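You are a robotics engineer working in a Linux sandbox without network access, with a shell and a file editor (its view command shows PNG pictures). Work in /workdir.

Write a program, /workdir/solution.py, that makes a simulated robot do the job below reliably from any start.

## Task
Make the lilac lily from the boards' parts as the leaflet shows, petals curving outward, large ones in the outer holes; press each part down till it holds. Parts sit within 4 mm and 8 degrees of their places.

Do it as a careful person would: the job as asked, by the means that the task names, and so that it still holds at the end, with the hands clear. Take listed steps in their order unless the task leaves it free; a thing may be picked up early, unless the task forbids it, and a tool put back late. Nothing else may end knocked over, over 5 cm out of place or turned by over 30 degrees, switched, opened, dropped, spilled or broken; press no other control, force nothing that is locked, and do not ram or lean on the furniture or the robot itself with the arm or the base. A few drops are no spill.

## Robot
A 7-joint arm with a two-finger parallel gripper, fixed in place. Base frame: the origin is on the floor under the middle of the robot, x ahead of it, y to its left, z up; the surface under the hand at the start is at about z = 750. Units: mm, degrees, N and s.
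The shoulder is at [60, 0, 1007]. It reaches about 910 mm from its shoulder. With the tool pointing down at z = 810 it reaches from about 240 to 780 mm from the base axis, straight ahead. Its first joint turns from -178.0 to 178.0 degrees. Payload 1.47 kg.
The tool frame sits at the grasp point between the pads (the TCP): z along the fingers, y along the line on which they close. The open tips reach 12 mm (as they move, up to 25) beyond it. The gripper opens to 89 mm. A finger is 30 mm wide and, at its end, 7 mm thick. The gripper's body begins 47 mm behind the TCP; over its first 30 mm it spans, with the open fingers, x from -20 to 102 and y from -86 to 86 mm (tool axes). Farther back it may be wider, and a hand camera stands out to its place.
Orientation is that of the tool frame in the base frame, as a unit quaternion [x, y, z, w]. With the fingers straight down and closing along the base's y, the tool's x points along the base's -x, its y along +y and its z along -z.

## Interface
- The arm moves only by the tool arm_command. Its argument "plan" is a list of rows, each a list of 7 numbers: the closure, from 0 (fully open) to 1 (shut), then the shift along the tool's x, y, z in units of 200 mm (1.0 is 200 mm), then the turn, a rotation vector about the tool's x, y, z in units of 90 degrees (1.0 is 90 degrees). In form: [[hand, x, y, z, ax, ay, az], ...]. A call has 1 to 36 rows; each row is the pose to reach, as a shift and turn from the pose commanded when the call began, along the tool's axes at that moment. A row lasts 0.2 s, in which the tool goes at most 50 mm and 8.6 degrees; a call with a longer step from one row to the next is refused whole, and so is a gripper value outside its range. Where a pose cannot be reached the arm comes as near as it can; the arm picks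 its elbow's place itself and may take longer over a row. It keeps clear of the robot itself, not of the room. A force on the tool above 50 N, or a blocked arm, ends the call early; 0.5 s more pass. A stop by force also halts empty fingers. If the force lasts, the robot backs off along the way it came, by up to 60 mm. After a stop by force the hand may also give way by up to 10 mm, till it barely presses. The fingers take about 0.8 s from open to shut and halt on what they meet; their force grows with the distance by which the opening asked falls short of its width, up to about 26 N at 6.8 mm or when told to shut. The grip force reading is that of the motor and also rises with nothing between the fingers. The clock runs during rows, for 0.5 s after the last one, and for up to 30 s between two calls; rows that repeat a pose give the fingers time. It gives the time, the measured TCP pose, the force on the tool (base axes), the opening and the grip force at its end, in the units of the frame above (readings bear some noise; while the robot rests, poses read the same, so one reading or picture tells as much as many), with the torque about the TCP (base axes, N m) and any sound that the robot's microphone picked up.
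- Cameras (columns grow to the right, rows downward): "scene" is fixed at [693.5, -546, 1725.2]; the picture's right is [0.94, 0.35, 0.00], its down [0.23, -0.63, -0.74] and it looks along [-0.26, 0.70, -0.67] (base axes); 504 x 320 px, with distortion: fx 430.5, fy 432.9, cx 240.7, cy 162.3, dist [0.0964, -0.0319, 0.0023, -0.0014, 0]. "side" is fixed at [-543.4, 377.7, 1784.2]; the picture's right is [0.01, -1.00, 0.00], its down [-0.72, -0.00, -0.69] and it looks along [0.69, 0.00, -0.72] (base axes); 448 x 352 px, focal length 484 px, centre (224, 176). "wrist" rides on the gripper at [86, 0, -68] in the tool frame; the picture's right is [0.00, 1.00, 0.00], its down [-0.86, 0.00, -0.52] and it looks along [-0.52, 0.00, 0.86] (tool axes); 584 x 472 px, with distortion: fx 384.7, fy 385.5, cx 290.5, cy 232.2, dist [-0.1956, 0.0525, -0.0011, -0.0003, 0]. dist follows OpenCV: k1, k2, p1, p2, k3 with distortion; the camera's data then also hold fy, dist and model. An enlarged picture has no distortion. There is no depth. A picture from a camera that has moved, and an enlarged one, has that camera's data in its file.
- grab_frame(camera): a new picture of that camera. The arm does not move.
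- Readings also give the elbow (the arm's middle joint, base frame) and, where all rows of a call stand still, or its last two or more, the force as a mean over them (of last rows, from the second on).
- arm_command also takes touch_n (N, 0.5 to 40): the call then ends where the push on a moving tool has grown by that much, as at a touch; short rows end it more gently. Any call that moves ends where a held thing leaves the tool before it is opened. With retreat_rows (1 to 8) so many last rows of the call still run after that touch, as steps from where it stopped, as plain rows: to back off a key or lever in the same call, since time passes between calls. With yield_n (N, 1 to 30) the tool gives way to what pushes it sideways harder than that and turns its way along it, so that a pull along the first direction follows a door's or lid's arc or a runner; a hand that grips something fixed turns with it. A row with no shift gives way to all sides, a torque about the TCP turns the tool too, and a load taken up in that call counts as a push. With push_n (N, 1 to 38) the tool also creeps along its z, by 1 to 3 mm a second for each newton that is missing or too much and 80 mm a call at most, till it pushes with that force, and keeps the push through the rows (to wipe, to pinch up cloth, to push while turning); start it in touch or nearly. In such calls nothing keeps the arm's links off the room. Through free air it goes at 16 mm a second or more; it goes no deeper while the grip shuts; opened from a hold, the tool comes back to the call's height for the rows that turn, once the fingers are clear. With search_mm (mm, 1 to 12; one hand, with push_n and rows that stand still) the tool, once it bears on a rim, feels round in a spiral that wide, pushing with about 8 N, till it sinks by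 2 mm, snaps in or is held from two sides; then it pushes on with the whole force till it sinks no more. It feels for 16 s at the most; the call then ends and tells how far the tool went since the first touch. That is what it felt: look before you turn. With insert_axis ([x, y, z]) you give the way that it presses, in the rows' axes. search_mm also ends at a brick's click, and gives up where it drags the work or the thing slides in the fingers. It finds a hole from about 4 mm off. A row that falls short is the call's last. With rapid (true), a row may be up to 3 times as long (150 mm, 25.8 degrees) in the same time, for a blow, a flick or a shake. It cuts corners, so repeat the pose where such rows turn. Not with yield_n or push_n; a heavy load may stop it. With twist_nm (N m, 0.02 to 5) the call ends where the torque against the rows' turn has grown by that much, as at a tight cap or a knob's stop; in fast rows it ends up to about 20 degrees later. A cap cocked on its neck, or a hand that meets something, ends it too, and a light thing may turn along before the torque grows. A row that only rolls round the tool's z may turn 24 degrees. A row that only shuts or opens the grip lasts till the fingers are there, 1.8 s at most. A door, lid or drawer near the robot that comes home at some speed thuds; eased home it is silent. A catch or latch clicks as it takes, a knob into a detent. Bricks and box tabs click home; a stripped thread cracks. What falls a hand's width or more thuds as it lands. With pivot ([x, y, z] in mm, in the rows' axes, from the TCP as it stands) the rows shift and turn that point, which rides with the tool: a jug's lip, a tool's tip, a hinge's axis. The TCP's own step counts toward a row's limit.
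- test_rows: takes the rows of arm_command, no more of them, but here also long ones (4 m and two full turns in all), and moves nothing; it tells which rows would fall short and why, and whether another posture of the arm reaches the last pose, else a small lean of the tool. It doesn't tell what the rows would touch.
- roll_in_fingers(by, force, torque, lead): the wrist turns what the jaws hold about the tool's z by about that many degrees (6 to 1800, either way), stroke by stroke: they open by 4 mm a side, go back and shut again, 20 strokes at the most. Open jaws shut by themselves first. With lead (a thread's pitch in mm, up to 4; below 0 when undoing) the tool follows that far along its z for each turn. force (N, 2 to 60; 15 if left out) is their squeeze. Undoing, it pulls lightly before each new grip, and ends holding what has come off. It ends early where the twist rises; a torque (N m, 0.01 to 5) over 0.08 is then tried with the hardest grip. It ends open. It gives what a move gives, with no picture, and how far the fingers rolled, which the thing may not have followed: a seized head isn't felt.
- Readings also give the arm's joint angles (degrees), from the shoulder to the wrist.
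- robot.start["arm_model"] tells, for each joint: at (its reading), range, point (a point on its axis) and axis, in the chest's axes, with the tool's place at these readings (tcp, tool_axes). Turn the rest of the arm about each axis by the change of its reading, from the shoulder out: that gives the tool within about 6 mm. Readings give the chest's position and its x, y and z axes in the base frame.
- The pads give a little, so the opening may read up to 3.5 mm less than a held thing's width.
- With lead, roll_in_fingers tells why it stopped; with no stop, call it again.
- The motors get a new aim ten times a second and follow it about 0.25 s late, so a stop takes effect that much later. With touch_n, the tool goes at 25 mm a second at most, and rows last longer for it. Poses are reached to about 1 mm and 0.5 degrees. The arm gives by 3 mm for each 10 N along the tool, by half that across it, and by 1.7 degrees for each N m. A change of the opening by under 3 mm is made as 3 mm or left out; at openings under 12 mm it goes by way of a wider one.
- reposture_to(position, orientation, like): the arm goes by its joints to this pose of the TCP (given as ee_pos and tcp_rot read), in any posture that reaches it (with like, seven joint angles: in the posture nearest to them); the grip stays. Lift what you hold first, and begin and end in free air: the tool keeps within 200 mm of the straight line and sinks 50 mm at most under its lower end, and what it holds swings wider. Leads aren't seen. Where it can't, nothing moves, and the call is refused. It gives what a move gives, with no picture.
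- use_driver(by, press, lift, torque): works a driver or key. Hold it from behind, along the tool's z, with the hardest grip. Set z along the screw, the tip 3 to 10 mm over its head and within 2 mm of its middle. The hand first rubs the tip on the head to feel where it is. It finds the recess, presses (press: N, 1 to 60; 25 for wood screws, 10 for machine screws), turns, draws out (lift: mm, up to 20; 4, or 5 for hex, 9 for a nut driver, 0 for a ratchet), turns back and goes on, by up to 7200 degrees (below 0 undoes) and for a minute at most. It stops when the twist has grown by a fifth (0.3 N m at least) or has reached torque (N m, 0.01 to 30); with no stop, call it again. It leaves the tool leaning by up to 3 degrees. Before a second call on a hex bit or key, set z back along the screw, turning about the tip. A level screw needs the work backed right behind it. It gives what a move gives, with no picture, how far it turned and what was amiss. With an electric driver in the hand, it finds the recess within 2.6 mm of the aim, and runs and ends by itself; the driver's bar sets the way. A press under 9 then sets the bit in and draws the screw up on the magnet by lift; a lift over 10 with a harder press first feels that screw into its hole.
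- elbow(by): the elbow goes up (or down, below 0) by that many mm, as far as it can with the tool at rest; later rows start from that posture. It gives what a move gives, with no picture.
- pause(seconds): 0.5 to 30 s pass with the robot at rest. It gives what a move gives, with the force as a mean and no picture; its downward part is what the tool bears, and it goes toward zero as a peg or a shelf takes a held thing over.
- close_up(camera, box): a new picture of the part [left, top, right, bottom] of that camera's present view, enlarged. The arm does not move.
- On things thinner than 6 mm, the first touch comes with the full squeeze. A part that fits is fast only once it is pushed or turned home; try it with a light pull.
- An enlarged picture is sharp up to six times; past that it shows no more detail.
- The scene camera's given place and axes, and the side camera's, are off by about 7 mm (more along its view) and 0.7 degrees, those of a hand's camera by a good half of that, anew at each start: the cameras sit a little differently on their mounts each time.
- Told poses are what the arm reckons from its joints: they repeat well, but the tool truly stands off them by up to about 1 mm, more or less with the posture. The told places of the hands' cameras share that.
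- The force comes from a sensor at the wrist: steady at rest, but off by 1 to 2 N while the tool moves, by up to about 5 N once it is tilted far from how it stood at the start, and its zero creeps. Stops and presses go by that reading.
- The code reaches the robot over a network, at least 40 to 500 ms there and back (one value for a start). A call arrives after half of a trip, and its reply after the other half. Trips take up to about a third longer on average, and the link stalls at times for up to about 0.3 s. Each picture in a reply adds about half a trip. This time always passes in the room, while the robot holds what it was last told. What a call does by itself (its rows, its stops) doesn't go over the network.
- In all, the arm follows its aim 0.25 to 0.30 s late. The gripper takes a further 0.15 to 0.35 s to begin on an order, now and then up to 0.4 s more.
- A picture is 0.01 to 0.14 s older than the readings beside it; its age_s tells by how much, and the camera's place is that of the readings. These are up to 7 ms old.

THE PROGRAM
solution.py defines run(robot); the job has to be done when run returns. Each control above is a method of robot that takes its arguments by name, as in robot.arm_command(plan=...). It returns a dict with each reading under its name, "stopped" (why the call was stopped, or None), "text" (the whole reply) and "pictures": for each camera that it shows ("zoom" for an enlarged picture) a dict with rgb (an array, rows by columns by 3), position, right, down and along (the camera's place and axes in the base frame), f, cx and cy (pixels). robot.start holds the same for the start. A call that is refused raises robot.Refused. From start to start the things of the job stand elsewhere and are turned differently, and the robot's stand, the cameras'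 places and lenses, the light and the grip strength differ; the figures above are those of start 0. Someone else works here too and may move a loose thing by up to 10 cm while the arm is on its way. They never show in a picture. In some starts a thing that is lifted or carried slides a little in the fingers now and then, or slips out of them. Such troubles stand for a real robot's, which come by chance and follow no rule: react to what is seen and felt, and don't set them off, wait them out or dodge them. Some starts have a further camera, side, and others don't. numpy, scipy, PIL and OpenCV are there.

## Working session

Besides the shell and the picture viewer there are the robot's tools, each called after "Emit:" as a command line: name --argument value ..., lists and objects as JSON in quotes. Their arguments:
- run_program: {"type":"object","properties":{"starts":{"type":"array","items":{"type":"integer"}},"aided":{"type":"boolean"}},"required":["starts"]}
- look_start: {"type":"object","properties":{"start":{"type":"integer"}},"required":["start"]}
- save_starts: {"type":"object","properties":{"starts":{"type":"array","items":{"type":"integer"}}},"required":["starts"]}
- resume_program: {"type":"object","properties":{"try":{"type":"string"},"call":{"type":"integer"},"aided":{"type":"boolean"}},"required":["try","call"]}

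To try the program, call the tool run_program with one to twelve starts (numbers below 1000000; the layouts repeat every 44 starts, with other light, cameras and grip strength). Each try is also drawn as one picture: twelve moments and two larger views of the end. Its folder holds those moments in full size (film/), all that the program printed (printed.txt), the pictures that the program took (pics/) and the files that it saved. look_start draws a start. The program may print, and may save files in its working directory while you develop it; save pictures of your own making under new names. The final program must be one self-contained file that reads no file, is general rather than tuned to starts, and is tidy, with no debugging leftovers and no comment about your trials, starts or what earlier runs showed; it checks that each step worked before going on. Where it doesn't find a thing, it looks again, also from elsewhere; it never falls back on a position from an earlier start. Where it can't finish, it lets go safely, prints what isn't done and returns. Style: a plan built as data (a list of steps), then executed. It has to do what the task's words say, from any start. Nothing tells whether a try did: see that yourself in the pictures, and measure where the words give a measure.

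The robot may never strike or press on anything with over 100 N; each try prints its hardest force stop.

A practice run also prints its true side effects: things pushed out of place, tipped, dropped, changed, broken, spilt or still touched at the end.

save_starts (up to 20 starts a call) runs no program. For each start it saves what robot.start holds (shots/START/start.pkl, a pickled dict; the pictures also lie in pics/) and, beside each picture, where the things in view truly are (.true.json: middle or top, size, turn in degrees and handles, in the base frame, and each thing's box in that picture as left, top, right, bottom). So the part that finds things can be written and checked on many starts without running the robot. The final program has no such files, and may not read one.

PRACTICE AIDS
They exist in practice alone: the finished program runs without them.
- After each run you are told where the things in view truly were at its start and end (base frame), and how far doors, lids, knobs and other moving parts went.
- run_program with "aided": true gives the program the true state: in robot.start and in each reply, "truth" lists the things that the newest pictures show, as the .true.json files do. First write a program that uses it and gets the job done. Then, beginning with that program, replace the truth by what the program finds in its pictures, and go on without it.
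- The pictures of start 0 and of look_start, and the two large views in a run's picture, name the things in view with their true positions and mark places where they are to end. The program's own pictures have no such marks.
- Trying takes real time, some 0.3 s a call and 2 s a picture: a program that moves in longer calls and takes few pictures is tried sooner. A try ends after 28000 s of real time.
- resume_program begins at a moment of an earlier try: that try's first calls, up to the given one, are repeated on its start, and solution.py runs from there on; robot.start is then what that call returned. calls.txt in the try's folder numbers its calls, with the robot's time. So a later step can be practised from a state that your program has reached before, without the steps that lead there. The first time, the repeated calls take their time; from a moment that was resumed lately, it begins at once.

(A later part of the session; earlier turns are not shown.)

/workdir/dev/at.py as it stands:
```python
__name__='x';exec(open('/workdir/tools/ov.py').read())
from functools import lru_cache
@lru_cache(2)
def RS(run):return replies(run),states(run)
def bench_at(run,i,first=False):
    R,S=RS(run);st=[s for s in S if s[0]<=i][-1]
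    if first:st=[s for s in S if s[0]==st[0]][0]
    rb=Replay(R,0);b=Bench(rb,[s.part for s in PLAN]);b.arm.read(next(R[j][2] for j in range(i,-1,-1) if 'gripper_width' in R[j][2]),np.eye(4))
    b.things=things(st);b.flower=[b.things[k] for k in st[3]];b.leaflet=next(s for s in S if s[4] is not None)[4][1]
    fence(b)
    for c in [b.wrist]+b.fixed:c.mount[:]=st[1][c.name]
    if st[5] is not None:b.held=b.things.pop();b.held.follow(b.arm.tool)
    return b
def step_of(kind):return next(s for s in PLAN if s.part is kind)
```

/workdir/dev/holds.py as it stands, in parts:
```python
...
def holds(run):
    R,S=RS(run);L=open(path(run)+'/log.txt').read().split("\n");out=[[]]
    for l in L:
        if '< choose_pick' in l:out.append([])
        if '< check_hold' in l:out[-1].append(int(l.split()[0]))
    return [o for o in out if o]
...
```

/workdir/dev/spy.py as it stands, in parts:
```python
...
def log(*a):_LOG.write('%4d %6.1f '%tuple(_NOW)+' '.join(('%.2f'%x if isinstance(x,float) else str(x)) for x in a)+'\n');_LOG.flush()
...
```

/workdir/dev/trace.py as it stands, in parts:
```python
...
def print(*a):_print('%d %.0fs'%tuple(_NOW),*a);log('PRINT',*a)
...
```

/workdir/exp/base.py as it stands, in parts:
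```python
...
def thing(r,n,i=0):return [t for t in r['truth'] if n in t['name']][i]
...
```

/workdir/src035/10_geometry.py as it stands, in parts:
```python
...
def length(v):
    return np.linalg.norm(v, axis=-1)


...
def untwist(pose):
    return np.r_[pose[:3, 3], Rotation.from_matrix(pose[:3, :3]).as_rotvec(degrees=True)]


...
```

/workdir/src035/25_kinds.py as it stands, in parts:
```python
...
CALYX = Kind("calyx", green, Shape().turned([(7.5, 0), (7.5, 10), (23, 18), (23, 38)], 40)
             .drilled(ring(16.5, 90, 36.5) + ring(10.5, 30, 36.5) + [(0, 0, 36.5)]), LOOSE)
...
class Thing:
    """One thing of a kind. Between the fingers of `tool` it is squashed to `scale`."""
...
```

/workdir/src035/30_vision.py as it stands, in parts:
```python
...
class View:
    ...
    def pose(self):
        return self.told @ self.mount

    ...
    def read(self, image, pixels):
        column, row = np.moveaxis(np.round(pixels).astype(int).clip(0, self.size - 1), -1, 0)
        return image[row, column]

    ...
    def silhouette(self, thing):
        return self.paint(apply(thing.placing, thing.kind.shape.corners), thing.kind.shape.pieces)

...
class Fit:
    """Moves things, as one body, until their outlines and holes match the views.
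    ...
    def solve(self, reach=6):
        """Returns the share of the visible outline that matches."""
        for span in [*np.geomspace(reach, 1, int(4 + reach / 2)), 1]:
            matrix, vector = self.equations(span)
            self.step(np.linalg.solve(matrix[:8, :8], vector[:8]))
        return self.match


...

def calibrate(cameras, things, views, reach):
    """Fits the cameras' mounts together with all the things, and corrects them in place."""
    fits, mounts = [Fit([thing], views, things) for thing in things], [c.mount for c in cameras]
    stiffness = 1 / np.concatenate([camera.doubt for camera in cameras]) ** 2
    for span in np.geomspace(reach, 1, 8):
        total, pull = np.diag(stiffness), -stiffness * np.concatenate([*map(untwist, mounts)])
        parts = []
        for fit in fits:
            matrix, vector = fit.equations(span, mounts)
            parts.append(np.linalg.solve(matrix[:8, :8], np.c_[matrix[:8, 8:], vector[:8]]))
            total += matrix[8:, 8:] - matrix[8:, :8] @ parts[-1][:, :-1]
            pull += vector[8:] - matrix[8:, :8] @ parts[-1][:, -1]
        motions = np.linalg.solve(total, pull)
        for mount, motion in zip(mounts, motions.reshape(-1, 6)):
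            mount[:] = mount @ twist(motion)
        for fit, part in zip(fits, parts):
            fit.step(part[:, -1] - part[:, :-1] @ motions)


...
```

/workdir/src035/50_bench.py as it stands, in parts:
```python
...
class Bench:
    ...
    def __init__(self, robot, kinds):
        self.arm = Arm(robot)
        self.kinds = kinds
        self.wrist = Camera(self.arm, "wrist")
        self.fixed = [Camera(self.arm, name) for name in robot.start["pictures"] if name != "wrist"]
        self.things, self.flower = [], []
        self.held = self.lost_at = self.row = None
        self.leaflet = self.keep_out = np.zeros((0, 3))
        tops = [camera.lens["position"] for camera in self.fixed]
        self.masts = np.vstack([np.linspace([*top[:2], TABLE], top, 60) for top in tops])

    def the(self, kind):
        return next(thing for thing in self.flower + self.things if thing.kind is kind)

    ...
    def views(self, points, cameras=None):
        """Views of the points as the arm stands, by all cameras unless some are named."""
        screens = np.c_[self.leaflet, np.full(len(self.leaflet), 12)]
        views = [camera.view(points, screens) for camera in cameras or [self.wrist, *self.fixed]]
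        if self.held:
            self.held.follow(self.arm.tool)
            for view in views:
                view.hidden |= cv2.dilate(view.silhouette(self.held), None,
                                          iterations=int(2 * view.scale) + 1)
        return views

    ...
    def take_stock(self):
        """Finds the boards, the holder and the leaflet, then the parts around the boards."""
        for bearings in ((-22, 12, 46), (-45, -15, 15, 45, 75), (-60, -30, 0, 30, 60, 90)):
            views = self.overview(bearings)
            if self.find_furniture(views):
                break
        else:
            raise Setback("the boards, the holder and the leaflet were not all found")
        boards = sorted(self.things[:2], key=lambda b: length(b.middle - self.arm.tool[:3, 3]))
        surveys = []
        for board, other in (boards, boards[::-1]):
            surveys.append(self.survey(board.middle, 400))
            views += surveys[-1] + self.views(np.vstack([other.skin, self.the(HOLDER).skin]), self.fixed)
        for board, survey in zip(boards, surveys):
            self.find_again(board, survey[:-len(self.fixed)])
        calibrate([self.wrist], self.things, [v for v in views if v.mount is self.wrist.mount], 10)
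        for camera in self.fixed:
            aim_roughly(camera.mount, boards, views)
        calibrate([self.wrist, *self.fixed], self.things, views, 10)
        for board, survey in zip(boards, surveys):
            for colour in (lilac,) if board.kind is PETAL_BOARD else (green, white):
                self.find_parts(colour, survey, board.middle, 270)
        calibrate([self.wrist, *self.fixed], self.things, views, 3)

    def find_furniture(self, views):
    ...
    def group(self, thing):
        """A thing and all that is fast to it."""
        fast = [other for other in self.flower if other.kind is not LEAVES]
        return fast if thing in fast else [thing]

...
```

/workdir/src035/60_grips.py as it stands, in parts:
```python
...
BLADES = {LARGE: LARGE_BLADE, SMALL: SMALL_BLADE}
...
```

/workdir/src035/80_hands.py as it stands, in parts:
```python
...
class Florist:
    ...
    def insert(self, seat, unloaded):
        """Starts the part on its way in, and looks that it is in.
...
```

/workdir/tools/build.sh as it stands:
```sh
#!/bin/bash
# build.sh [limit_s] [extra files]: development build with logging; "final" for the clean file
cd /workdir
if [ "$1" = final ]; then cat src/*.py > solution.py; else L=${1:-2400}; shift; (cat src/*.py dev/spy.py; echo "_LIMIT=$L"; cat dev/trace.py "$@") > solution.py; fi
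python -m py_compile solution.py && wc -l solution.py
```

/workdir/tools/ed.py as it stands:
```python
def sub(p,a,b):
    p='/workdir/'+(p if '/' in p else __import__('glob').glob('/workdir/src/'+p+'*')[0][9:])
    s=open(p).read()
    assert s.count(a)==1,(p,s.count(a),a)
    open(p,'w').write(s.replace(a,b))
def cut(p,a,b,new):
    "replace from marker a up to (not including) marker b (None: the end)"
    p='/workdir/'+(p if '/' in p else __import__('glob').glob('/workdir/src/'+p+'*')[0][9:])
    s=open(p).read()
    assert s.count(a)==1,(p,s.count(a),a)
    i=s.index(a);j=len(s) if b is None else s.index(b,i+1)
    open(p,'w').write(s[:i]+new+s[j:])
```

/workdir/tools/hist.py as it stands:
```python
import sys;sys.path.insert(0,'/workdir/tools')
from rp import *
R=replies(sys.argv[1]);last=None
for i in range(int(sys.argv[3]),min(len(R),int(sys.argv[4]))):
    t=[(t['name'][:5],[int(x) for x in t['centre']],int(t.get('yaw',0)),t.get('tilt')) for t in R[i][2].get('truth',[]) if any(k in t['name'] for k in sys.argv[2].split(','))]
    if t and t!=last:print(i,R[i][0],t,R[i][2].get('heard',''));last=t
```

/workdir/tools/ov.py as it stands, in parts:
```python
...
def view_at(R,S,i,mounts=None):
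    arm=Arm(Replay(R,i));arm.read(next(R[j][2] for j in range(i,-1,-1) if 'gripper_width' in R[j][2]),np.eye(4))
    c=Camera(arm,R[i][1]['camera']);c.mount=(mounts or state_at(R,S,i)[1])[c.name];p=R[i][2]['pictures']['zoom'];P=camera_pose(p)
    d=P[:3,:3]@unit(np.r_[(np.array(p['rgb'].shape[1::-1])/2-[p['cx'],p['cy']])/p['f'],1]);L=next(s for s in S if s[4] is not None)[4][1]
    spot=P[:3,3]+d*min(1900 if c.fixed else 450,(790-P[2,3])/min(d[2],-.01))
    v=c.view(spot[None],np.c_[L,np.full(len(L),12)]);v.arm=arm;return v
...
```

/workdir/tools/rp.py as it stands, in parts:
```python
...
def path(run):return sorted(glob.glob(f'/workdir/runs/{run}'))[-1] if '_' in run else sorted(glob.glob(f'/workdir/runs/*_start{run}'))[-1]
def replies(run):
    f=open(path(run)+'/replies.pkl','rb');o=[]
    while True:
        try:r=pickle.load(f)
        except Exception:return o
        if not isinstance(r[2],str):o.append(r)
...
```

```bash
cd /workdir && python tools/tr.py '035_start14' | cut -c1-250; python tools/lg.py 035_start14 672 712 | cut -c1-200; python tools/lg.py 035_start15 460 480 | cut -c1-200
```

```text
== 035_start14
26 stem c9 up[2 2 100] h[0 0 135] w6.0 t2: 6.0/27.2 m.68 [0 -1 -1 0 0 -1] |43 HOME press SNAP F12@57 => T up[0 0 100] ***99.3s
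73 leaf c15 up[0 -3 100] h[0 0 30] w14.0 t2: !100 leaf pair: it is not in the fingers
100 leaf c116 up[0 97 24] h[-39 23 19] w9.0 t15: 6.8/7.5 m.68 [0 0 0 -1 4 -9] |118 HOME 6.8/7.5 m.78 [3 0 -4 -1 3 -9] => T up[0 -2 100] ***159.4s
139 calyx c12 up[0 4 100] h[0 0 42] w45.9 t2: 46.0/28.4 m.57 [0 1 0 0 1 0] |157 HOME press SNAP F14@168 F8@169 => T up[-1 -2 100] ***197.7s
177 large c63 up[-91 -24 33] h[-14 25 62] w13.3 t31: 5.2/26.4 m.62 [-5 0 5 -4 3 -2] |198 STAND press 5.2/26.7 m.56 [-1 2 3 -5 3 -3] => F up[-1 -19 98]
221 large c14 up[-1 -19 98] h[0 22 72] w37.3 t11: 17.2/27.6 m.78 [0 2 3 0 0 2] |243 HOME press SNAP F9@254 => T up[-2 -1 100] ***291.6s
270 large c68 up[-91 -26 33] h[-14 25 62] w13.3 t31: 4.8/26.0 m.48 [-1 2 3 1 -3 4] |289 STAND press 4.8/26.2 m.67 [-6 4 5 2 3 3] => T up[-6 -13 99]
309 large c19 up[-6 -13 99] h[0 29 76] w37.3 t8: 17.6/24.6 m.70 [-1 1 -4 1 14 2] !344 large petal: it is not in the fingers
344 large c82 up[-95 -24 21] h[-14 38 69] w14.8 t41: 6.0/27.6 m.55 [-2 -1 -2 -4 10 1] |361 REST => F up[-91 -26 32]
372 large c95 up[-91 -26 32] h[-15 29 65] w12.5 t25: 5.2/27.0 m.78 [-1 2 -1 1 6 0] !406 large petal: it is not in the fingers
406 large c118 up[2 53 -84] h[-13 5 -7] w5.4 t56: 2.8/24.2 m.00 [0 0 0 0 0 0] |423 REST => F up[-91 -26 33]
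443 large c92 up[-91 -26 33] h[-14 25 62] w13.3 t31: 5.2/26.9 m.75 [-2 2 3 1 1 2] |461 STAND press => T up[0 -14 99]
483 large c20 up[0 -14 99] h[0 26 76] w37.3 t7: 17.2/25.3 m.84 [0 1 0 -3 0 0] |504 HOME press SNAP F10@515 => T up[0 0 100] ***566.0s
531 large c120 up[0 54 -84] h[-15 76 60] w23.2 t30: !559 large petal: it is not in the fingers
559 large c97 up[-1 70 -71] h[9 80 65] w9.0 t38: 3.6/25.7 m [0 0 0 0 0 0] |582 REST => F up[80 53 -29]
600 large c69 up[93 -23 30] h[14 25 62] w13.3 t31: 5.2/26.7 m.55 [-3 1 0 -4 5 -3] |618 STAND 5.2/26.7 m.78 [0 1 0 -2 1 -4] press => T up[2 -13 99]
643 large c17 up[2 -13 99] h[0 29 76] w37.3 t8: 18.0/20.6 m.77 [2 1 1 0 -2 -1] |662 HOME press SNAP F10@673 => T up[1 0 100] ***748.3s
682 small c71 up[14 -96 24] h[0 -2 85] w27.1 t46: !684 small petal: the arm was stopped on its way
684 small c92 up[14 -96 24] h[0 0 95] w27.1 t32: LEFT LEFT !709 small petal: it is not in the fingers
709 small c100 up[14 -98 16] h[0 -8 85] w27.1 t22: F11@717 F10@718 2.8/24.4 m.20 [0 0 0 0 0 0] |726 REST => F up[38 -92 7]
743 small c57 up[90 -38 20] h[19 10 67] w11.6 t31: 4.4/25.8 m.72 [2 1 -2 1 0 -4] |760 STAND press => T up[1 -13 99]
785 small c51 up[1 -13 99] h[0 8 87] w27.1 t8: 12.8/28.1 m.79 [1 2 0 1 0 1] |806 HOME press SNAP F10@830 => T up[0 0 100] ***911.5s
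849 small c72 up[-82 -53 22] h[-17 10 66] w11.6 t32: 4.4/26.0 m.72 [0 1 0 -3 0 3] |868 STAND 4.4/26.0 m.69 [-1 2 0 -5 3 1] press !882 small petal: it did not find the hole |886 STAND 4.4/26.3 m.66 [0 2 1 -4 -1 2] => T up[-3 -11 99]
904 small c53 up[-3 -11 99] h[0 8 87] w27.1 t9: 12.8/28.0 m.73 [0 2 1 0 -1 2] |924 HOME press SNAP F11@948 F7@949 => T up[0 0 100] ***1037.8s
967 small c58 up[-82 -53 24] h[-27 -11 55] w8.2 t0: !979 small petal: it was not where it had been seen
979 small c96 up[-82 -53 23] h[-21 4 52] w9.2 t16: 4.0/25.0 m.81 [0 0 -1 -2 -1 3] |997 STAND press => T up[2 -6 100]
1030 small c65 up[2 -6 100] h[0 13 92] w27.1 t12: 12.8/27.7 m.83 [0 2 1 2 0 2] |1049 HOME !1053 small petal: it has turned in the fingers |1057 REST => F up[10 -90 43]
1074 small c52 up[89 -40 20] h[17 10 66] w11.6 t31: 4.8/26.4 m.72 [-2 2 1 0 2 -2] |1092 STAND press !1109 small petal: it did not find the hole |1112 STAND press SEARCH !1128 small petal: it did not find the hole |1131 STAND press SEARCH !1151 small 
1166 small c83 up[89 -41 18] h[17 10 66] w11.6 t32: 4.8/26.2 m.64 [0 1 -3 1 6 -2] |1184 STAND press !1201 small petal: it did not find the hole |1204 STAND press => T up[6 -6 100]
1229 small c58 up[6 -6 100] h[0 12 94] w27.1 t4: 12.8/28.3 m.77 [2 2 -1 1 -1 -1] |1251 HOME press press SNAP F10@1270 => F up[1 3 100]
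1278 small c71 up[1 3 100] h[0 17 93] w27.1 t13: POP 12.8/28.0 m.60 [2 1 3 -1 2 0] |1295 HOME press SNAP F10@1316 => T up[0 0 100] ***1406.0s
1324 stamen c27 up[-1 0 100] h[0 0 105] w19.8 t1: 21.2/27.5 m.59 [1 -1 1 0 0 1] |1344 HOME press press SNAP F9@1369 => T up[0 0 100] ***1468.8s !1397 The lily is complete.
672 r6 {push_n: 16.3} [517.4 360.1 994] F [-0.2 -3.6 16.1] w 18.40 20.40 snap
673 r1 [516.9 360.1 994.1] F [0.7 -2.2 9.7] w 18.00 20.60
674 r1 [516.7 360.4 994.2] F [0.7 -1.7 5.8] w 18.00 20.90
675 r1 [516.6 360.5 994.3] F [0.8 -1.6 4.6] w 18.00 20.80
676 r1 [516.5 360.5 994.4] F [0.7 -1.4 3.5] w 18.00 21.00
682 fit confirm 0.60 [-0.7 -0.5 0.1 0 0 -0.1] large err[0.4 1.6 -0.4] tilt 0/0 yaw -137/-137
682 fit inspect 0.79 large err[-0.3 1.4 -0.3] tilt 1/0 yaw -137/-137
682 < inspect True [0 0.7 1.6 0.1 -0.6 -1] up [1 0.1 100]
682 < carry_out ======== large None cpu 29.3
682 < choose_pick small@[223 463 772] cost 71/18 up [14 -96 24] hold [0 -1.9 85] z [0 50 -86] w 27 open 41 tilt 46
682 ! refused reposture_to it found no way there; nothing moved [112.1 -53.1 -0.1 146.9 -45.7 73.2 90.5] from [37 20.6 0.4 79.5 2.1 79.5 -96.3]
683 ! refused reposture_to it found no way there; nothing moved [112.1 -53.1 -0.1 146.9 -45.7 73.2 90.5] from [71.6 -16.4 2.6 113.3 -21.1 76 -3.5]
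684 ! refused reposture_to it found no way there; nothing moved [112.1 -53.1 -0.1 146.9 -45.7 73.2 90.5] from [94.2 -34.7 -0.4 129.8 -34.3 75.3 44.3]
684 PRINT small: the arm was stopped on its way
684 < choose_pick small@[223 463 772] cost 92/29 up [14 -96 24] hold [0 0.3 95] z [0 70 -70] w 27 open 41 tilt 32
692 r1 [149.5 409.6 795.8] F [1.5 0.4 0.3] w 0.00 15.00 LEFT
693 r3 [149.4 409.5 795.8] F [1.4 0.3 0.4] w 0.00 14.70 LEFT
698 in_hand 0.18 sc 0.49 small err[2.4 -7.5 88.8] tilt 114/81 yaw 121/121
700 > look_again (array([179.6, 432.8, 770]), 300)
709 < find_again board err[-1 1 0] tilt 0/0 yaw -44/-45
709 fit recognise 0.95 small err[-1.5 0.7 0.2] tilt 81/81 yaw 121/121
709 fit recognise 0.33 small err[-2.4 7.5 8.5] tilt 111/81 yaw -91/121
709 PRINT small: it is not in the fingers
709 < choose_pick small@[227 464 777] cost 100/24 up [13 -97 15] hold [0 -7.9 85] z [0 86 -50] w 27 open 41 tilt 22
463 in_hand 0.86 sc 0.48 small err[0.3 -0.9 0.1] tilt 6/6 yaw 14/14
463 fit confirm 0.86 [-0.2 -0.2 -0.1 0 0 0] board err[-0.1 -0.8 -0] tilt 0/0 yaw -45/-45
463 < insert [0.4 0.2 7.6]
470 fit confirm 0.90 [0 0.1 -0.1 0 0 -0.1] board err[0 -0.7 -0.2] tilt 0/0 yaw -45/-45
470 fit inspect 0.87 small err[-0.3 -0.1 0.3] tilt 3/3 yaw 17/17
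470 < inspect True [-0.1 -0.9 0 -3.2 0.3 1.8] up [-0.6 -5.6 99.8]
470 < choose_pick small@[200 432 759] cost 59/24 up [-0.6 -5.6 99] hold [0 11 90] z [0 0 -100] w 27 open 41 tilt 3
470 ! refused reposture_to it found no way there; nothing moved [101 -18.1 27.9 158.4 -49.2 79.5 136.2] from [90.6 18.2 16.7 135.6 -76.7 74.3 146.3]
470 ! refused reposture_to it found no way there; nothing moved [95.8 0.1 22.3 147 -62.9 76.9 141.2] from [90.6 18.2 16.7 135.6 -76.7 74.3 146.3]
471 ! refused reposture_to it found no way there; nothing moved [95.8 0.1 22.3 147 -62.9 76.9 141.2] from [92.2 9 20.4 141.4 -69.9 75.5 143.5]
472 ! refused reposture_to it found no way there; nothing moved [101 -18.1 27.9 158.4 -49.2 79.5 136.2] from [29.5 12.9 90.2 146.3 -69.5 87.7 145.5]
472 ! refused reposture_to it found no way there; nothing moved [65.3 -2.6 59 152.3 -59.3 83.6 140.8] from [29.5 12.9 90.2 146.3 -69.5 87.7 145.5]
472 PRINT small: the arm was stopped on its way
472 < choose_pick small@[200 432 759] cost 60/10 up [-0.6 -5.6 99] hold [0 4.9 85] z [0 50 -86] w 27 open 41 tilt 27
```

```bash
cd /workdir && cat dev/off.py dev/spy.py | head -70; PYTHONPATH=tools python - <<'E'
from ed import *
sub('30','''def calibrate(cameras, things, views, reach):
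    """Fits the cameras' mounts together with all the things, and corrects them in place."""
    fits, mounts = [Fit([thing], views, things) for thing in things], [c.mount for c in cameras]
''','''def calibrate(cameras, scenes, reach):
    """Fits the cameras' mounts together with scenes (things, views), and corrects them in place."""
    fits = [Fit([thing], views, things) for things, views in scenes for thing in things]
    mounts = [camera.mount for camera in cameras]
''')
sub('50','''        calibrate([self.wrist], self.things, [v for v in views if v.mount is self.wrist.mount], 10)
''','''        calibrate([self.wrist], [(self.things, [v for v in views if v.mount is self.wrist.mount])], 10)
''')
sub('50','''        calibrate([self.wrist, *self.fixed], self.things, views, 10)
''','''        calibrate(self.cameras, [(self.things, views)], 10)
''')
sub('50','''        calibrate([self.wrist, *self.fixed], self.things, views, 3)
''','''        self.align_cameras(self.things, views)

    def align_cameras(self, things, views):
        """Corrects the cameras' mounts by these views of the things, and by the earlier scenes."""
        calibrate(self.cameras, [*self.scenes, (things, views)], 3)
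        self.scenes.append(([Thing(thing.kind, thing.pose) for thing in things], views))
''')
sub('50','''        self.things, self.flower = [], []
''','''        self.cameras = [self.wrist, *self.fixed]
        self.things, self.flower, self.scenes = [], [], []
''')
sub('50','cameras or [self.wrist, *self.fixed]]','cameras or self.cameras]')
E
cat > dev/recal.py <<'E'
exec(open('/workdir/dev/holds.py').read())
np.set_printoptions(precision=1,suppress=True,linewidth=200)
for run in [a[1:] for a in sys.argv[1:]]:
    R,S=RS(run);n=next(s[0] for s in S if s[4] is not None);b=bench_at(run,n,True);M={c.name:c.mount for c in b.cameras}
    V=[view_at(R,S,j,M) for j in range(n+1) if R[j][0]=='close_up']
    b.scenes=[(b.things,V)]
    C=[j for j in range(len(R)) if R[j][0]=='close_up'][-5:]
    e=bench_at(run,C[-1]);W=[view_at(R,S,j,M) for j in C]
    L=open(path(run)+'/log.txt').read().split('\n');fin=False;I=[]
    for l in L:
        if '> line_up' in l:fin='calyx' in l
        if fin and '< check_hold' in l:I.append(int(l.split()[0]))
    def score():
        o=[]
        for i in I[1::max(1,len(I)//8)]:
            c=bench_at(run,i,True)
            if c.held.kind not in BLADES:continue
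            U=[view_at(R,S,j,M) for j in (i-2,i-1,i)]
            for v in U:v.distance=length(c.held.middle-v.pose[:3,3]);v.scale=v.focus/v.distance;v.hidden|=cv2.dilate(v.silhouette(c.held),None,iterations=int(2*v.scale)+1)
            g=c.group(c.the(CALYX));m=Fit(g,U,c.things,(3,3,.2,.02,.02,2,0)).solve(4)
            f=Fit(g,U[:1],c.things,(3,3,.01,.02,.02,.01,0));f.solve(4)
            o.append(np.r_[100*m,(f.motion[:3]@c.arm.tool[:3,:3])[:2]])
        return np.median(o,0)
    print(run,'before',score(),[untwist(m) for m in M.values()])
    t=time.process_time();b.align_cameras(e.flower,W)
    print(run,'after ',score(),[untwist(m) for m in M.values()],'cpu %.0f'%(time.process_time()-t))
E
tools/build.sh; (OMP_NUM_THREADS=1 python dev/recal.py x035_start66 x035_start28 x035_start0 x035_start10 > /tmp/g0 2>&1 & OMP_NUM_THREADS=1 python dev/recal.py x035_start14 x035_start24 x035_start57 x035_start17 > /tmp/g1 2>&1; wait); cat /tmp/g0 /tmp/g1
```

```text
import sys,glob,time;sys.path.insert(0,'/workdir/tools')
from rp import *
for f in sorted(glob.glob('/workdir/src/*.py')):exec(compile(open(f).read(),f,'exec'))
np.set_printoptions(precision=1,suppress=True,linewidth=200)
NAME={'holder':'stem holder','petal board':'petal board','stem board':'stem board','stem':'taped lily','leaf pair':'leaf pair','calyx':'calyx','large petal':'large lily','small petal':'small lily','stamen bunch':'lily stamen'}
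def truths(R):
    T={}
    for n,kw,r in R:
        for t in r.get('truth') or []:T[t['name'],tuple(t['centre'])]=t
    return list(T.values())
def centre(th):
    c=th.kind.shape.corners;m=(c.min(0)+c.max(0))/2
    if th.kind.freedom is FLAT:m[2]=c[:,2].max()/2
    return apply(th.pose,m)
def err(th,T):
    c=centre(th);t=[t for t in T if NAME[th.kind.name] in t['name']]
    if not t:return np.full(4,np.nan)
    t=min(t,key=lambda t:length(c-t['centre']));return np.r_[c-t['centre'],between(th.pose[:3,2],Z)-t['tilt']]
def overlay(v,things):
    im=v.rgb.clip(0,255).astype(np.uint8).copy()
    for t in things:
        cv2.drawContours(im,cv2.findContours(v.silhouette(t),cv2.RETR_LIST,cv2.CHAIN_APPROX_NONE)[0],-1,(255,0,0),1)
        for p in v.project(apply(t.placing,t.kind.shape.holes))[0]:cv2.circle(im,tuple(np.round(p).astype(int).clip(-999,999)),1,(255,255,0),-1)
    return im

def fence(b):
    l,r=b.things[0].pose,b.things[1].pose;b.row=shift((l+r)[:3,3]/2)@spin(2,heading((r-l)[:3,3]));b.keep_out=apply(b.row,KEEP_OUT)


# ---- development only
import pickle as _pickle, time as _time
np.set_printoptions(precision=1,suppress=True,linewidth=200)
_LOG=open('log.txt','w');_NOW=[0,0]
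def log(*a):_LOG.write('%4d %6.1f '%tuple(_NOW)+' '.join(('%.2f'%x if isinstance(x,float) else str(x)) for x in a)+'\n');_LOG.flush()
class _Enough(Exception):pass
class Spy:
    def __init__(s,robot):
        s.r=robot;s.Refused=robot.Refused;s.start=dict(robot.start);s.truth={};s.last=[];s.f=open('replies.pkl','wb')
        if 'wrist' not in s.start.get('pictures',{}):
            s.start['pictures']={c:robot.grab_frame(camera=c)['pictures'][c] for c in ('wrist','scene','side')}
        s.keep('start',{},s.start)
    def keep(s,name,kw,r):
        _pickle.dump((name,kw,dict(r)),s.f);s.f.flush()
        T=r.get('truth') or [];s.last=T+[t for t in s.last if all(t['name']!=u['name'] or ('petal' in t['name'] and 'lily' in t['name'] and length(np.subtract(t['centre'],u['centre']))>25) for u in T)][:40]
    def __getattr__(s,name):
        def call(**kw):
            t=_NOW[1]
            if t>_LIMIT:raise _Enough()
            try:r=getattr(s.r,name)(**kw)
            except s.Refused as e:
                log('  ! refused',name,str(e)[:150],np.array(kw.get('like',[])),'from',s.q);_pickle.dump((name,kw,str(e)),s.f);raise
            _NOW[0]+=1;_NOW[1]=r.get('time_s',t);s.keep(name,kw,r)
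            if name=='reposture_to':log('  . swing',np.array(r['joint angles']),'dq %.0f'%abs(np.array(kw['like'])-s.q).max(),'dt %.1f'%(_NOW[1]-t),'off %.0f'%abs(np.array(kw['like'])-r['joint angles']).max(),r['stopped'] or '')
            if name=='arm_command':log('  . rows',len(kw['plan']),{k:v for k,v in kw.items() if k not in('plan','insert_axis')},np.array(r['ee_pos']),'F',np.array(r['ft_force']),'w',r['gripper_width'],r['gripper_force'],r.get('heard') or '',(r['stopped'] or '')[:60],'SHORT' if 'out of reach' in r['text'] else '')
            if 'joint angles' in r:s.q=np.array(r['joint angles'])
            return r
        if name=='q':return np.array(s.start['joint angles'])
        return call
2167 solution.py
035_start66 before [19.2 -0.4 -0. ] [array([0., 0., 0., 0., 0., 0.]), array([0., 0., 0., 0., 0., 0.]), array([0., 0., 0., 0., 0., 0.])]
035_start66 after  [58.6 -0.3  0.1] [array([ 1.9, -0.8, -6.8,  0.2, -0.2,  0.1]), array([ 0.8,  2. , 14.7,  0.3, -0.7, -0.3]), array([-6.5,  0.2, -3.5, -0.1,  0.1,  0.3])] cpu 3
035_start28 before [22.7  0.  -0. ] [array([0., 0., 0., 0., 0., 0.]), array([0., 0., 0., 0., 0., 0.]), array([0., 0., 0., 0., 0., 0.])]
035_start28 after  [46.6  0.   0.1] [array([ 3.3, -1.1, -2.3,  0.1, -0. ,  0.7]), array([ -0.4,  13.8, -21.3,   0.8,   0.1,  -0.3]), array([ 5.4, -2.7,  0.1, -0.1,  0.1, -0.4])] cpu 3
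035_start0 before [38.3 -4.2 -0.3] [array([0., 0., 0., 0., 0., 0.]), array([0., 0., 0., 0., 0., 0.]), array([0., 0., 0., 0., 0., 0.])]
035_start0 after  [82.5  0.  -0. ] [array([ 0.6, -4.1, -3. ,  0.5, -0.2,  0.2]), array([ 11.2,  34.9, -11.6,   1.3,  -0.4,  -0.7]), array([-2.9,  4. ,  2.8,  0.3,  0.1,  0.2])] cpu 4
035_start10 before [32.   0.1 -0.1] [array([0., 0., 0., 0., 0., 0.]), array([0., 0., 0., 0., 0., 0.]), array([0., 0., 0., 0., 0., 0.])]
035_start10 after  [63.5  0.  -0.1] [array([ 2.3,  0.7,  5.3, -0.1,  0.1,  0.1]), array([ 2.7,  0.2,  2.2,  0.3,  0.2, -0.1]), array([31.2,  8.9,  2.6,  0.5, -1.9, -0.4])] cpu 4
035_start14 before [30.4 -2.3  1.4] [array([0., 0., 0., 0., 0., 0.]), array([0., 0., 0., 0., 0., 0.]), array([0., 0., 0., 0., 0., 0.])]
035_start14 after  [49.7  0.3  0. ] [array([-3.2, -4.7, -0.3, -0.4,  0.3, -0. ]), array([ 13.7,   7.1, -18. ,   0. ,  -1. ,   0.4]), array([ 2.3, -1.9, -0.9, -0.1, -0.2, -0.1])] cpu 3
Traceback (most recent call last):
  File "/workdir/dev/recal.py", line 24, in <module>
    print(run,'before',score(),[untwist(m) for m in M.values()])
                       ~~~~~^^
  File "/workdir/dev/recal.py", line 18, in score
    U=[view_at(R,S,j,M) for j in (i-2,i-1,i)]
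       ~~~~~~~^^^^^^^^^
  File "<string>", line 21, in view_at
KeyError: 'camera'
```

```bash
cd /workdir && sed -i 's/b=bench_at(run,n,True)/b=bench_at(run,n)/; s/if c.held.kind not in BLADES:continue/if c.held.kind not in BLADES or R[i-2][0]!="close_up":continue/' dev/recal.py; (OMP_NUM_THREADS=1 python dev/recal.py x035_start66 x035_start28 x035_start0 x035_start10 > /tmp/g0 2>&1 & OMP_NUM_THREADS=1 python dev/recal.py x035_start14 x035_start24 x035_start57 x035_start17 > /tmp/g1 2>&1; wait); cat /tmp/g0 /tmp/g1 | sed 's/array//g'
```

```text
035_start66 before [57.6  0.6  0.6] [([ 3.2, -0.8, -6.3,  0.2, -0.4,  0. ]), ([-0.3,  0.5, 15.9,  0.2, -0.7, -0.6]), ([-4.5, -5.7, -4.3, -0.4, -0.1,  0.3])]
035_start66 after  [64.4 -0.   0.3] [([ 2.3, -0.2, -6.6,  0.2, -0.3,  0. ]), ([-0.9,  0.4, 15.9,  0.2, -0.7, -0.6]), ([-3.8, -4. , -2.2, -0.3, -0.1,  0.3])] cpu 5
035_start28 before [68.6  0.   0.1] [([ 3.2, -1.1, -2.4,  0.1, -0. ,  0.7]), ([ -0.8,  -9.3, -11. ,   0.1,  -0.4,   0.1]), ([ 6.6, -6.9, -5.1, -0.2,  0.1, -0.4])]
035_start28 after  [70.4  0.   0. ] [([ 3.1, -0.7, -2.5,  0.2, -0. ,  0.7]), ([ -5. ,  -9.6, -10.2,   0.1,  -0.2,  -0. ]), ([ 1.9, -6.8, -2.7, -0.2,  0.2, -0.5])] cpu 4
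035_start0 before [85.3  0.2  0. ] [([ 0.9, -4. , -2.9,  0.5, -0.2,  0.2]), ([ -8.6,   0.6, -10. ,  -0.3,   0.4,  -0.2]), ([-2.1,  4.1,  2.7,  0.3,  0.1,  0.2])]
035_start0 after  [85.7  0.  -0. ] [([ 0.8, -4. , -2.9,  0.5, -0.2,  0.2]), ([-6.6,  3.5, -8.3, -0.2,  0.4, -0.2]), ([-2.9,  4.7,  3.3,  0.4,  0.1,  0.2])] cpu 5
035_start10 before [77.5  0.3 -0. ] [([ 2.5,  0.5,  5.4, -0.1,  0. ,  0.1]), ([-0.3, -4.3,  1.1,  0.1,  0.4, -0.3]), ([ 2. ,  6.3, -6.3,  0. ,  0.4,  0.3])]
035_start10 after  [85.   0.2 -0. ] [([ 2.5,  0.8,  5.4, -0. ,  0. ,  0.1]), ([ 1.7, -1.5,  2.1,  0.2,  0.3, -0.2]), ([ 2.7,  3.8, -6.2, -0.1,  0.4,  0.3])] cpu 5
035_start14 before [56.6  0.1 -0. ] [([-2.7, -4. , -0.6, -0.3,  0.2, -0. ]), ([ 6. ,  4.5, -8.5, -0.4, -0.6, -0.3]), ([ 6.3,  2.4, -0.2,  0.2, -0.4, -0.1])]
035_start14 after  [58.6  0.1  0. ] [([-3. , -3.7, -0.6, -0.3,  0.3, -0. ]), ([ 4.8,  6.3, -7.9, -0.3, -0.5, -0.2]), ([ 2.6, -3. ,  0.4, -0.1, -0.2, -0.1])] cpu 5
035_start24 before [83.5 -0.1 -0.1] [([ 1. ,  1.3, -4.7, -0.3,  0.2,  0.3]), ([-4.7, -0.1, -5.1, -0.3,  0.2, -0. ]), ([ 0.2, -3.2,  0.4, -0.4,  0.3,  0.2])]
035_start24 after  [85.3 -0.  -0. ] [([ 1.3,  1.3, -4.8, -0.3,  0.1,  0.3]), ([-5. , -0.8, -5.5, -0.4,  0.2, -0. ]), ([-0.1, -4.1, -0.4, -0.4,  0.4,  0.2])] cpu 4
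035_start57 before [83.5  0.  -0.1] [([ 1.5, -2.6,  1.2, -0.2, -0.3, -0.1]), ([ 1.8,  1.5, -1.9, -0.4, -0. , -0.2]), ([ 4.2,  0.4, -5.7,  0. , -0.4, -0.1])]
035_start57 after  [87.2  0.  -0. ] [([ 1.5, -2.5,  1.1, -0.2, -0.3, -0.1]), ([ 1. ,  0.5, -2.2, -0.5,  0. , -0.3]), ([ 0.6, -0.8, -5.2, -0.1, -0.2, -0.2])] cpu 4
035_start17 before [77.9 -0.1 -0.4] [([-0.4, -1.7,  2.9, -0. ,  0.4,  0.1]), ([-5.4,  0.3, -6.2,  0.2,  0.3, -0.1]), ([-3.7,  0.8,  0.4,  0.4,  0.4, -0.1])]
035_start17 after  [81.5 -0.1 -0.1] [([ 0.2, -1.8,  2.8, -0. ,  0.3,  0.1]), ([-4.7, -2.1, -6.9,  0.1,  0.3, -0. ]), ([-3. , -3.4,  0.4,  0.3,  0.4, -0. ])] cpu 4
```

```bash
cd /workdir && python tools/lg.py 035_start14 1074 1165 | cut -c1-190; python tools/ov.py 3 0.9 035_start14:1097-1099,1105-1108,1257-1259
```

```text
1074 < find_again board err[0.3 1.3 0.2] tilt 0/0 yaw -43/-43
1074 fit inspect 0.07 small err[6.5 21 3.5] tilt 65/79 yaw -127/-112
1074 fit recognise 0.87 small err[-0.8 0.4 0.3] tilt 78/79 yaw -112/-112
1074 < inspect False [8.9 -2.3 -1.1 -5.1 -8 -2.2] up [10 -89.8 42.9] cpu 2.3
1074 < choose_pick small@[0.2 605 752] cost 52/6 up [89 -40 20] hold [17 9.8 66] z [-81 -18 -54] w 11 open 33 tilt 31
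1088 in_hand 0.72 sc 0.48 small err[-1 3.3 -1.8] tilt 85/88 yaw -179/-160
1090 < find_again holder err[0.3 1.2 -0.1] tilt 0/0 yaw -1/-147 cpu 2.1
1092 > line_up board [-75 -45 9.5] final=False up [0 0 100] yaw -120
1095 in_hand 0.53 sc 0.48 small err[2 4.4 -0.8] tilt 11/12 yaw -164/-162
1095 fit confirm 0.49 [-0.8 -0.2 -0.1 0 0 0.1] board err[-0.5 1.1 0.1] tilt 0/0 yaw -43/-43
1098 < find_again board err[-0.5 1.1 0.1] tilt 0/0 yaw -43/-43
1100 r10 {touch_n: 3} [107.9 495.7 841.2] F [1.7 1.2 1.1] w 4.80 25.90 TOUCH
1100 < lower False h 15.8
1101 r6 {push_n: 6.4} [107.7 496.4 840.2] F [1.8 1.6 5.3] w 4.80 26.00
1102 r1 [107.7 496.5 840.2] F [1.9 2.6 3] w 4.80 26.20
1105 in_hand 0.54 sc 0.48 small err[2 4.9 -1.5] tilt 10/13 yaw -163/-161
1105 fit confirm 0.43 [0.1 0.1 0.4 0 0 -0.1] board err[-0.4 1.2 0.5] tilt 0/0 yaw -43/-43
1108 < find_again board err[-0.4 1.2 0.5] tilt 0/0 yaw -43/-43
1109 PRINT small: it did not find the hole
1111 < find_again holder err[0.3 1.2 -0.1] tilt 0/0 yaw -1/-147 cpu 2.2
1112 > line_up board [-75 15 9.5] final=False up [0 0 100] yaw -120
1115 in_hand 0.53 sc 0.48 small err[2.1 3.7 -0.2] tilt 11/13 yaw -162/-161
1115 fit confirm 0.57 [-0.2 -0.1 0 0 0 -0.1] board err[-0.6 1.1 0.4] tilt 0/0 yaw -43/-43
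1117 r10 {touch_n: 3} [149.2 540.3 841.4] F [1.4 0.9 1.3] w 4.80 26.20 TOUCH
1117 < lower False h 15.9
1118 r6 {push_n: 6.7} [149.1 540.9 840.5] F [1.5 1.4 4.8] w 4.80 26.20
1119 r1 [149 541 840.5] F [1.4 1.7 3.8] w 4.80 25.90
1120 r6 {push_n: 6.7, search_mm: 4} [149.6 545.1 840.3] F [-0.6 2.5 6] w 4.80 25.80
1121 r1 [150.3 544.7 840.1] F [0.2 2.8 3.9] w 4.80 26.00
1124 in_hand 0.48 sc 0.48 small err[2.3 5.2 -0.1] tilt 9/14 yaw -162/-161
1124 in_hand 0.48 sc 0.48 small err[2.3 5.2 -0.1] tilt 9/14 yaw -162/-161
1124 fit confirm 0.34 [1 2.2 -0.6 0 0 -0.8] board err[0.5 -1.8 -0.1] tilt 0/0 yaw -44/-44
1127 < find_again board err[0.5 -1.8 -0.1] tilt 0/0 yaw -44/-44
1128 PRINT small: it did not find the hole
1130 < find_again holder err[0.3 1.2 -0.1] tilt 0/0 yaw -1/-147 cpu 2.1
1131 > line_up board [-75 15 9.5] final=False up [0 0 100] yaw -120
1134 in_hand 0.58 sc 0.48 small err[1.6 4.4 -0.1] tilt 10/12 yaw -164/-163
1134 fit confirm 0.47 [-0.2 1 0.2 0 0 0.2] board err[0.3 -0.8 0] tilt 0/0 yaw -44/-44
1137 < find_again board err[0.3 -0.8 0] tilt 0/0 yaw -44/-44
1139 r10 {touch_n: 3} [150.8 543.2 841.2] F [1.4 0.7 1.7] w 4.80 25.60 TOUCH
1139 < lower False h 16.4
1140 r6 {push_n: 6.8} [150.8 544.3 840.7] F [1.6 0.5 5.4] w 4.80 26.40
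1141 r1 [150.8 544.3 840.7] F [2 1.9 3.7] w 4.80 25.90
1142 r6 {push_n: 6.8, search_mm: 4} [153.6 546.4 839.6] F [1.7 2.2 7.1] w 4.80 25.90
1143 r1 [153.5 546.4 839.8] F [1.9 2.7 5] w 4.80 26.30
1144 r1 [153.5 545.9 840.4] F [1.9 2.5 3.4] w 4.80 25.90
1147 in_hand 0.52 sc 0.48 small err[1.7 4.7 0] tilt 9/13 yaw -164/-161
1147 fit confirm 0.07 [-0.4 0.4 0.1 0 0 0.2] board err[-3.1 -4.3 0.1] tilt 0/0 yaw -44/-45
1150 < find_again board err[-3.1 -4.3 0.1] tilt 0/0 yaw -44/-45
1151 PRINT small: it did not find the hole
1153 < find_again holder err[0.3 1.2 -0.1] tilt 0/0 yaw -1/-147 cpu 2.0
1155 > line_up board [-192 -15 11] final=False up [88 -39 24] yaw 173
1158 in_hand 0.73 sc 0.48 small err[2.2 0 3.8] tilt 74/75 yaw 140/141
```

View /workdir/view/m.png

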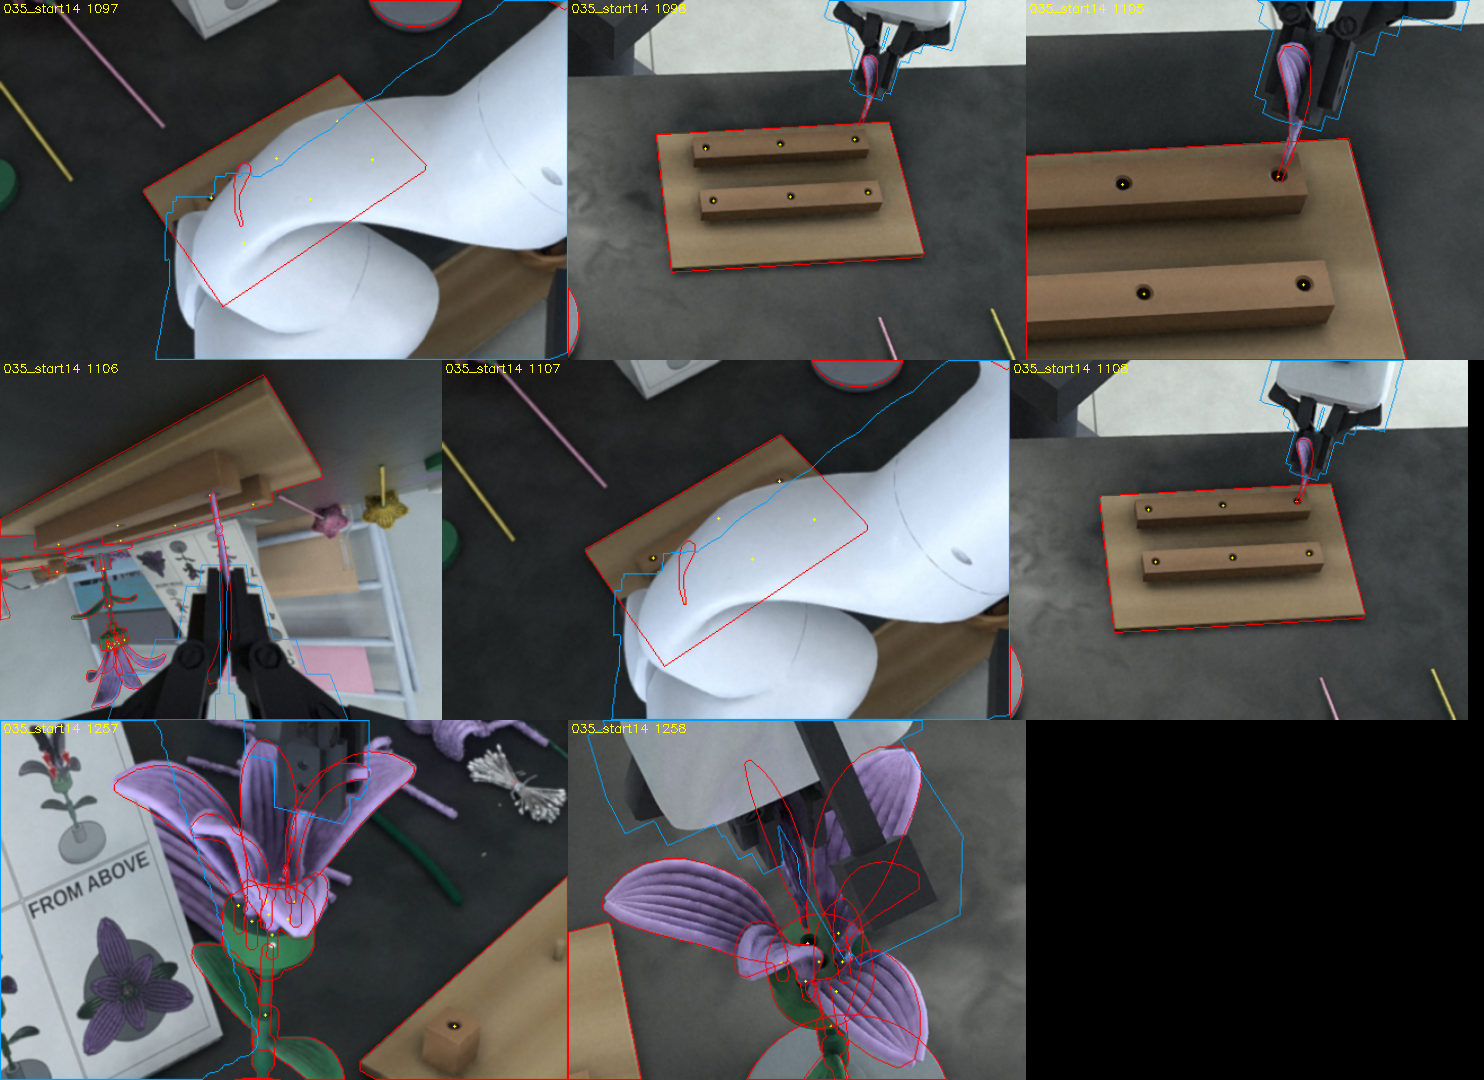

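```bash
cd /workdir && python - <<'E'
import sys,glob;sys.path.insert(0,'/workdir/tools')
from rp import *
from collections import Counter
for d in sorted(glob.glob('runs/03[0125]_*')):
    R=replies(d.split('/')[-1]);c=Counter();ev=[]
    for i,(n,k,r) in enumerate(R):
        h=r.get('heard')
        if h:
            c[(n if n!='arm_command' else '')+str(h)]+=1
            if 'pop' in str(h):ev.append(i)
    print(d[5:],dict(c),ev)
E
python tools/lg.py 035_start66 1405 1430 | cut -c1-200;  python tools/lg.py 035_start14 1268 1279 | cut -c1-200; python tools/hist.py 035_start14 'small lily,calyx' 1268 1279
```

```text
030_start16 {'snap': 9} []
030_start29 {'snap': 9, 'reposture_tothud': 1} []
030_start4 {'snap': 9} []
030_start8 {'snap': 4} []
031_start1 {'snap': 9, 'thud': 1} []
031_start11 {'snap': 9} []
031_start12 {'snap': 9, 'reposture_tothud': 1} []
031_start2 {'snap': 10, 'pop': 1, 'reposture_tothud': 2} [669]
031_start3 {'snap': 9} []
031_start5 {'snap': 9} []
031_start52 {'snap': 9} []
031_start9 {'snap': 9, 'reposture_tothud': 2} []
032_start13 {'snap': 9} []
032_start14 {'snap': 9} []
032_start15 {'snap': 9} []
032_start18 {'snap': 10, 'pop': 1} [661]
032_start19 {'snap': 10, 'pop': 1} [421]
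032_start20 {'snap': 9} []
032_start21 {'snap': 9} []
032_start22 {'snap': 9} []
032_start23 {'snap': 9} []
032_start25 {'snap': 9} []
032_start26 {'snap': 10, 'pop': 1, 'thud, thud': 1} [520]
032_start27 {'snap': 9} []
035_start0 {'snap': 9} []
035_start10 {'snap': 9, 'pop': 1} [563]
035_start14 {'snap': 10, 'reposture_tothud, thud': 1, 'pop': 1} [1288]
035_start15 {'snap': 9} []
035_start17 {'snap': 9} []
035_start24 {'snap': 9} []
035_start26 {'snap': 9} []
035_start28 {'snap': 9} []
035_start57 {'snap': 9} []
035_start6 {'snap': 9, 'reposture_tothud': 1} []
035_start66 {'snap': 9, 'pop': 1, 'reposture_tothud': 1} [1426]
035_start7 {'snap': 9} []
1406 PRINT small: it did not snap in
1408 < find_again holder err[0.2 -0.5 0.1] tilt 0/0 yaw 3/-127 cpu 2.2
1409 > line_up calyx [9.1 5.2 20] final=True up [0 0 100] yaw -60
1412 in_hand 0.67 sc 0.46 small err[-1.4 2.5 -0.1] tilt 7/10 yaw -8/2
1412 < check_hold [-2.8 1 0.3 -7.2 0.6 0.3]
1412 fit confirm 0.58 [-0.1 -0.4 0.1 0 0 -0.4] small err[-0.2 -0.5 0.3] tilt 0/0 yaw 108/108
1416 in_hand 0.76 sc 0.48 small err[-1.8 4.5 -1] tilt 5/6 yaw -10/-1
1416 < check_hold [-1.5 0.9 1.7 -8.5 -2 -0.7]
1416 fit confirm 0.59 [0 0.1 0.1 0 0 -0.1] small err[-0.3 -0.4 0.4] tilt 0/0 yaw 108/108
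1418 r10 {touch_n: 3} [550 383.8 1017] F [0.9 -1.2 -1.4] w 12.40 28.40 TOUCH
1418 < lower False h 13.6
1419 r6 {push_n: 5.0} [551.8 384 1000.9] F [4.6 0.1 -0.1] w 9.90 27.90
1422 in_hand 0.31 sc 0.47 small err[6.8 8 -3.8] tilt 5/26 yaw -10/21
1422 < check_hold [-1.5 0.9 1.7 -8.5 -2 -0.7]
1422 fit confirm 0.22 [-2.1 -0.8 -0.2 0 0 1] small err[2.7 0.3 0.2] tilt 0/2 yaw 109/108
1425 < find_again holder err[-2.1 -0.6 -0.9] tilt 0/1 yaw 3/-128 cpu 3.6
1426 PRINT small: it has turned in the fingers
1428 < find_again holder err[-0.1 0.5 0.1] tilt 0/0 yaw -0/-129 cpu 2.2
1430 > line_up board [-197 20 1.6] final=False up [0 -85 51] yaw 135
1430 < check_hold [-1.5 0.9 1.7 -8.5 -2 -0.7]
1268 r6 {touch_n: 4} [475.9 373.2 1011.8] F [0.6 0.8 1.1] w 12.80 27.70 TOUCH
1268 < lower False h 3.4
1269 r6 {push_n: 16.0} [476.2 373.8 1010.3] F [-1.7 -1.2 15] w 12.80 28.50 snap
1270 r1 [475.9 373.7 1010.4] F [-0.5 -0.5 9.8] w 12.80 27.60
1271 r1 [476.2 373.6 1010.5] F [-0.6 0.3 6.1] w 12.80 28.10
1272 r1 [475.7 373.3 1010.6] F [0.8 1.3 3.3] w 12.80 28.20
1278 fit confirm 0.63 [-0.2 0.4 0.1 0 0 0.2] small err[0.2 3 0.6] tilt 1/0 yaw 164/163
1278 fit inspect 0.85 small err[0.5 3.5 3] tilt 2/0 yaw 162/163
1278 < inspect False [0.4 -0.8 3.9 1.9 -0.4 -1.7] up [0.7 3.3 99.9]
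1278 < choose_pick small@[480 385 919] cost 71/34 up [0.7 3.3 99] hold [0 16 92] z [0 -25 -96] w 27 open 35 tilt 13
1279 . swing [35.6 4.2 2.3 96.4 8.2 69 143.5] dq 173 dt 5.2 off 10
1268 arm_command [('small', [475, 368, 963], 163, 2), ('small', [510, 400, 961], -73, 0), ('small', [465, 413, 961], 46, 0), ('green', [484, 394, 915], 101, 0)] 
1269 arm_command [('small', [476, 368, 961], 162, 1), ('small', [511, 401, 961], -73, 0), ('small', [466, 413, 961], 46, 0), ('green', [485, 394, 915], 101, 0)] snap
1270 arm_command [('small', [476, 368, 961], 163, 1), ('small', [511, 401, 961], -73, 0), ('small', [466, 413, 961], 46, 0), ('green', [485, 394, 915], 101, 0)] 
1271 arm_command [('small', [476, 368, 961], 163, 1), ('small', [511, 401, 961], -72, 0), ('small', [466, 413, 961], 46, 0), ('green', [485, 394, 915], 101, 0)] 
1272 arm_command [('small', [475, 368, 961], 163, 1), ('small', [510, 400, 961], -73, 0), ('small', [465, 413, 961], 46, 0), ('green', [484, 394, 915], 101, 0)] 
1273 arm_command [('small', [476, 368, 961], 163, 0), ('small', [510, 401, 961], -73, 0), ('small', [465, 413, 961], 46, 0), ('green', [484, 394, 915], 101, 0)] 
1274 arm_command [('small', [476, 368, 961], 163, 0), ('small', [511, 401, 961], -73, 0), ('small', [465, 413, 961], 46, 0), ('green', [484, 394, 915], 101, 0)] 
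```

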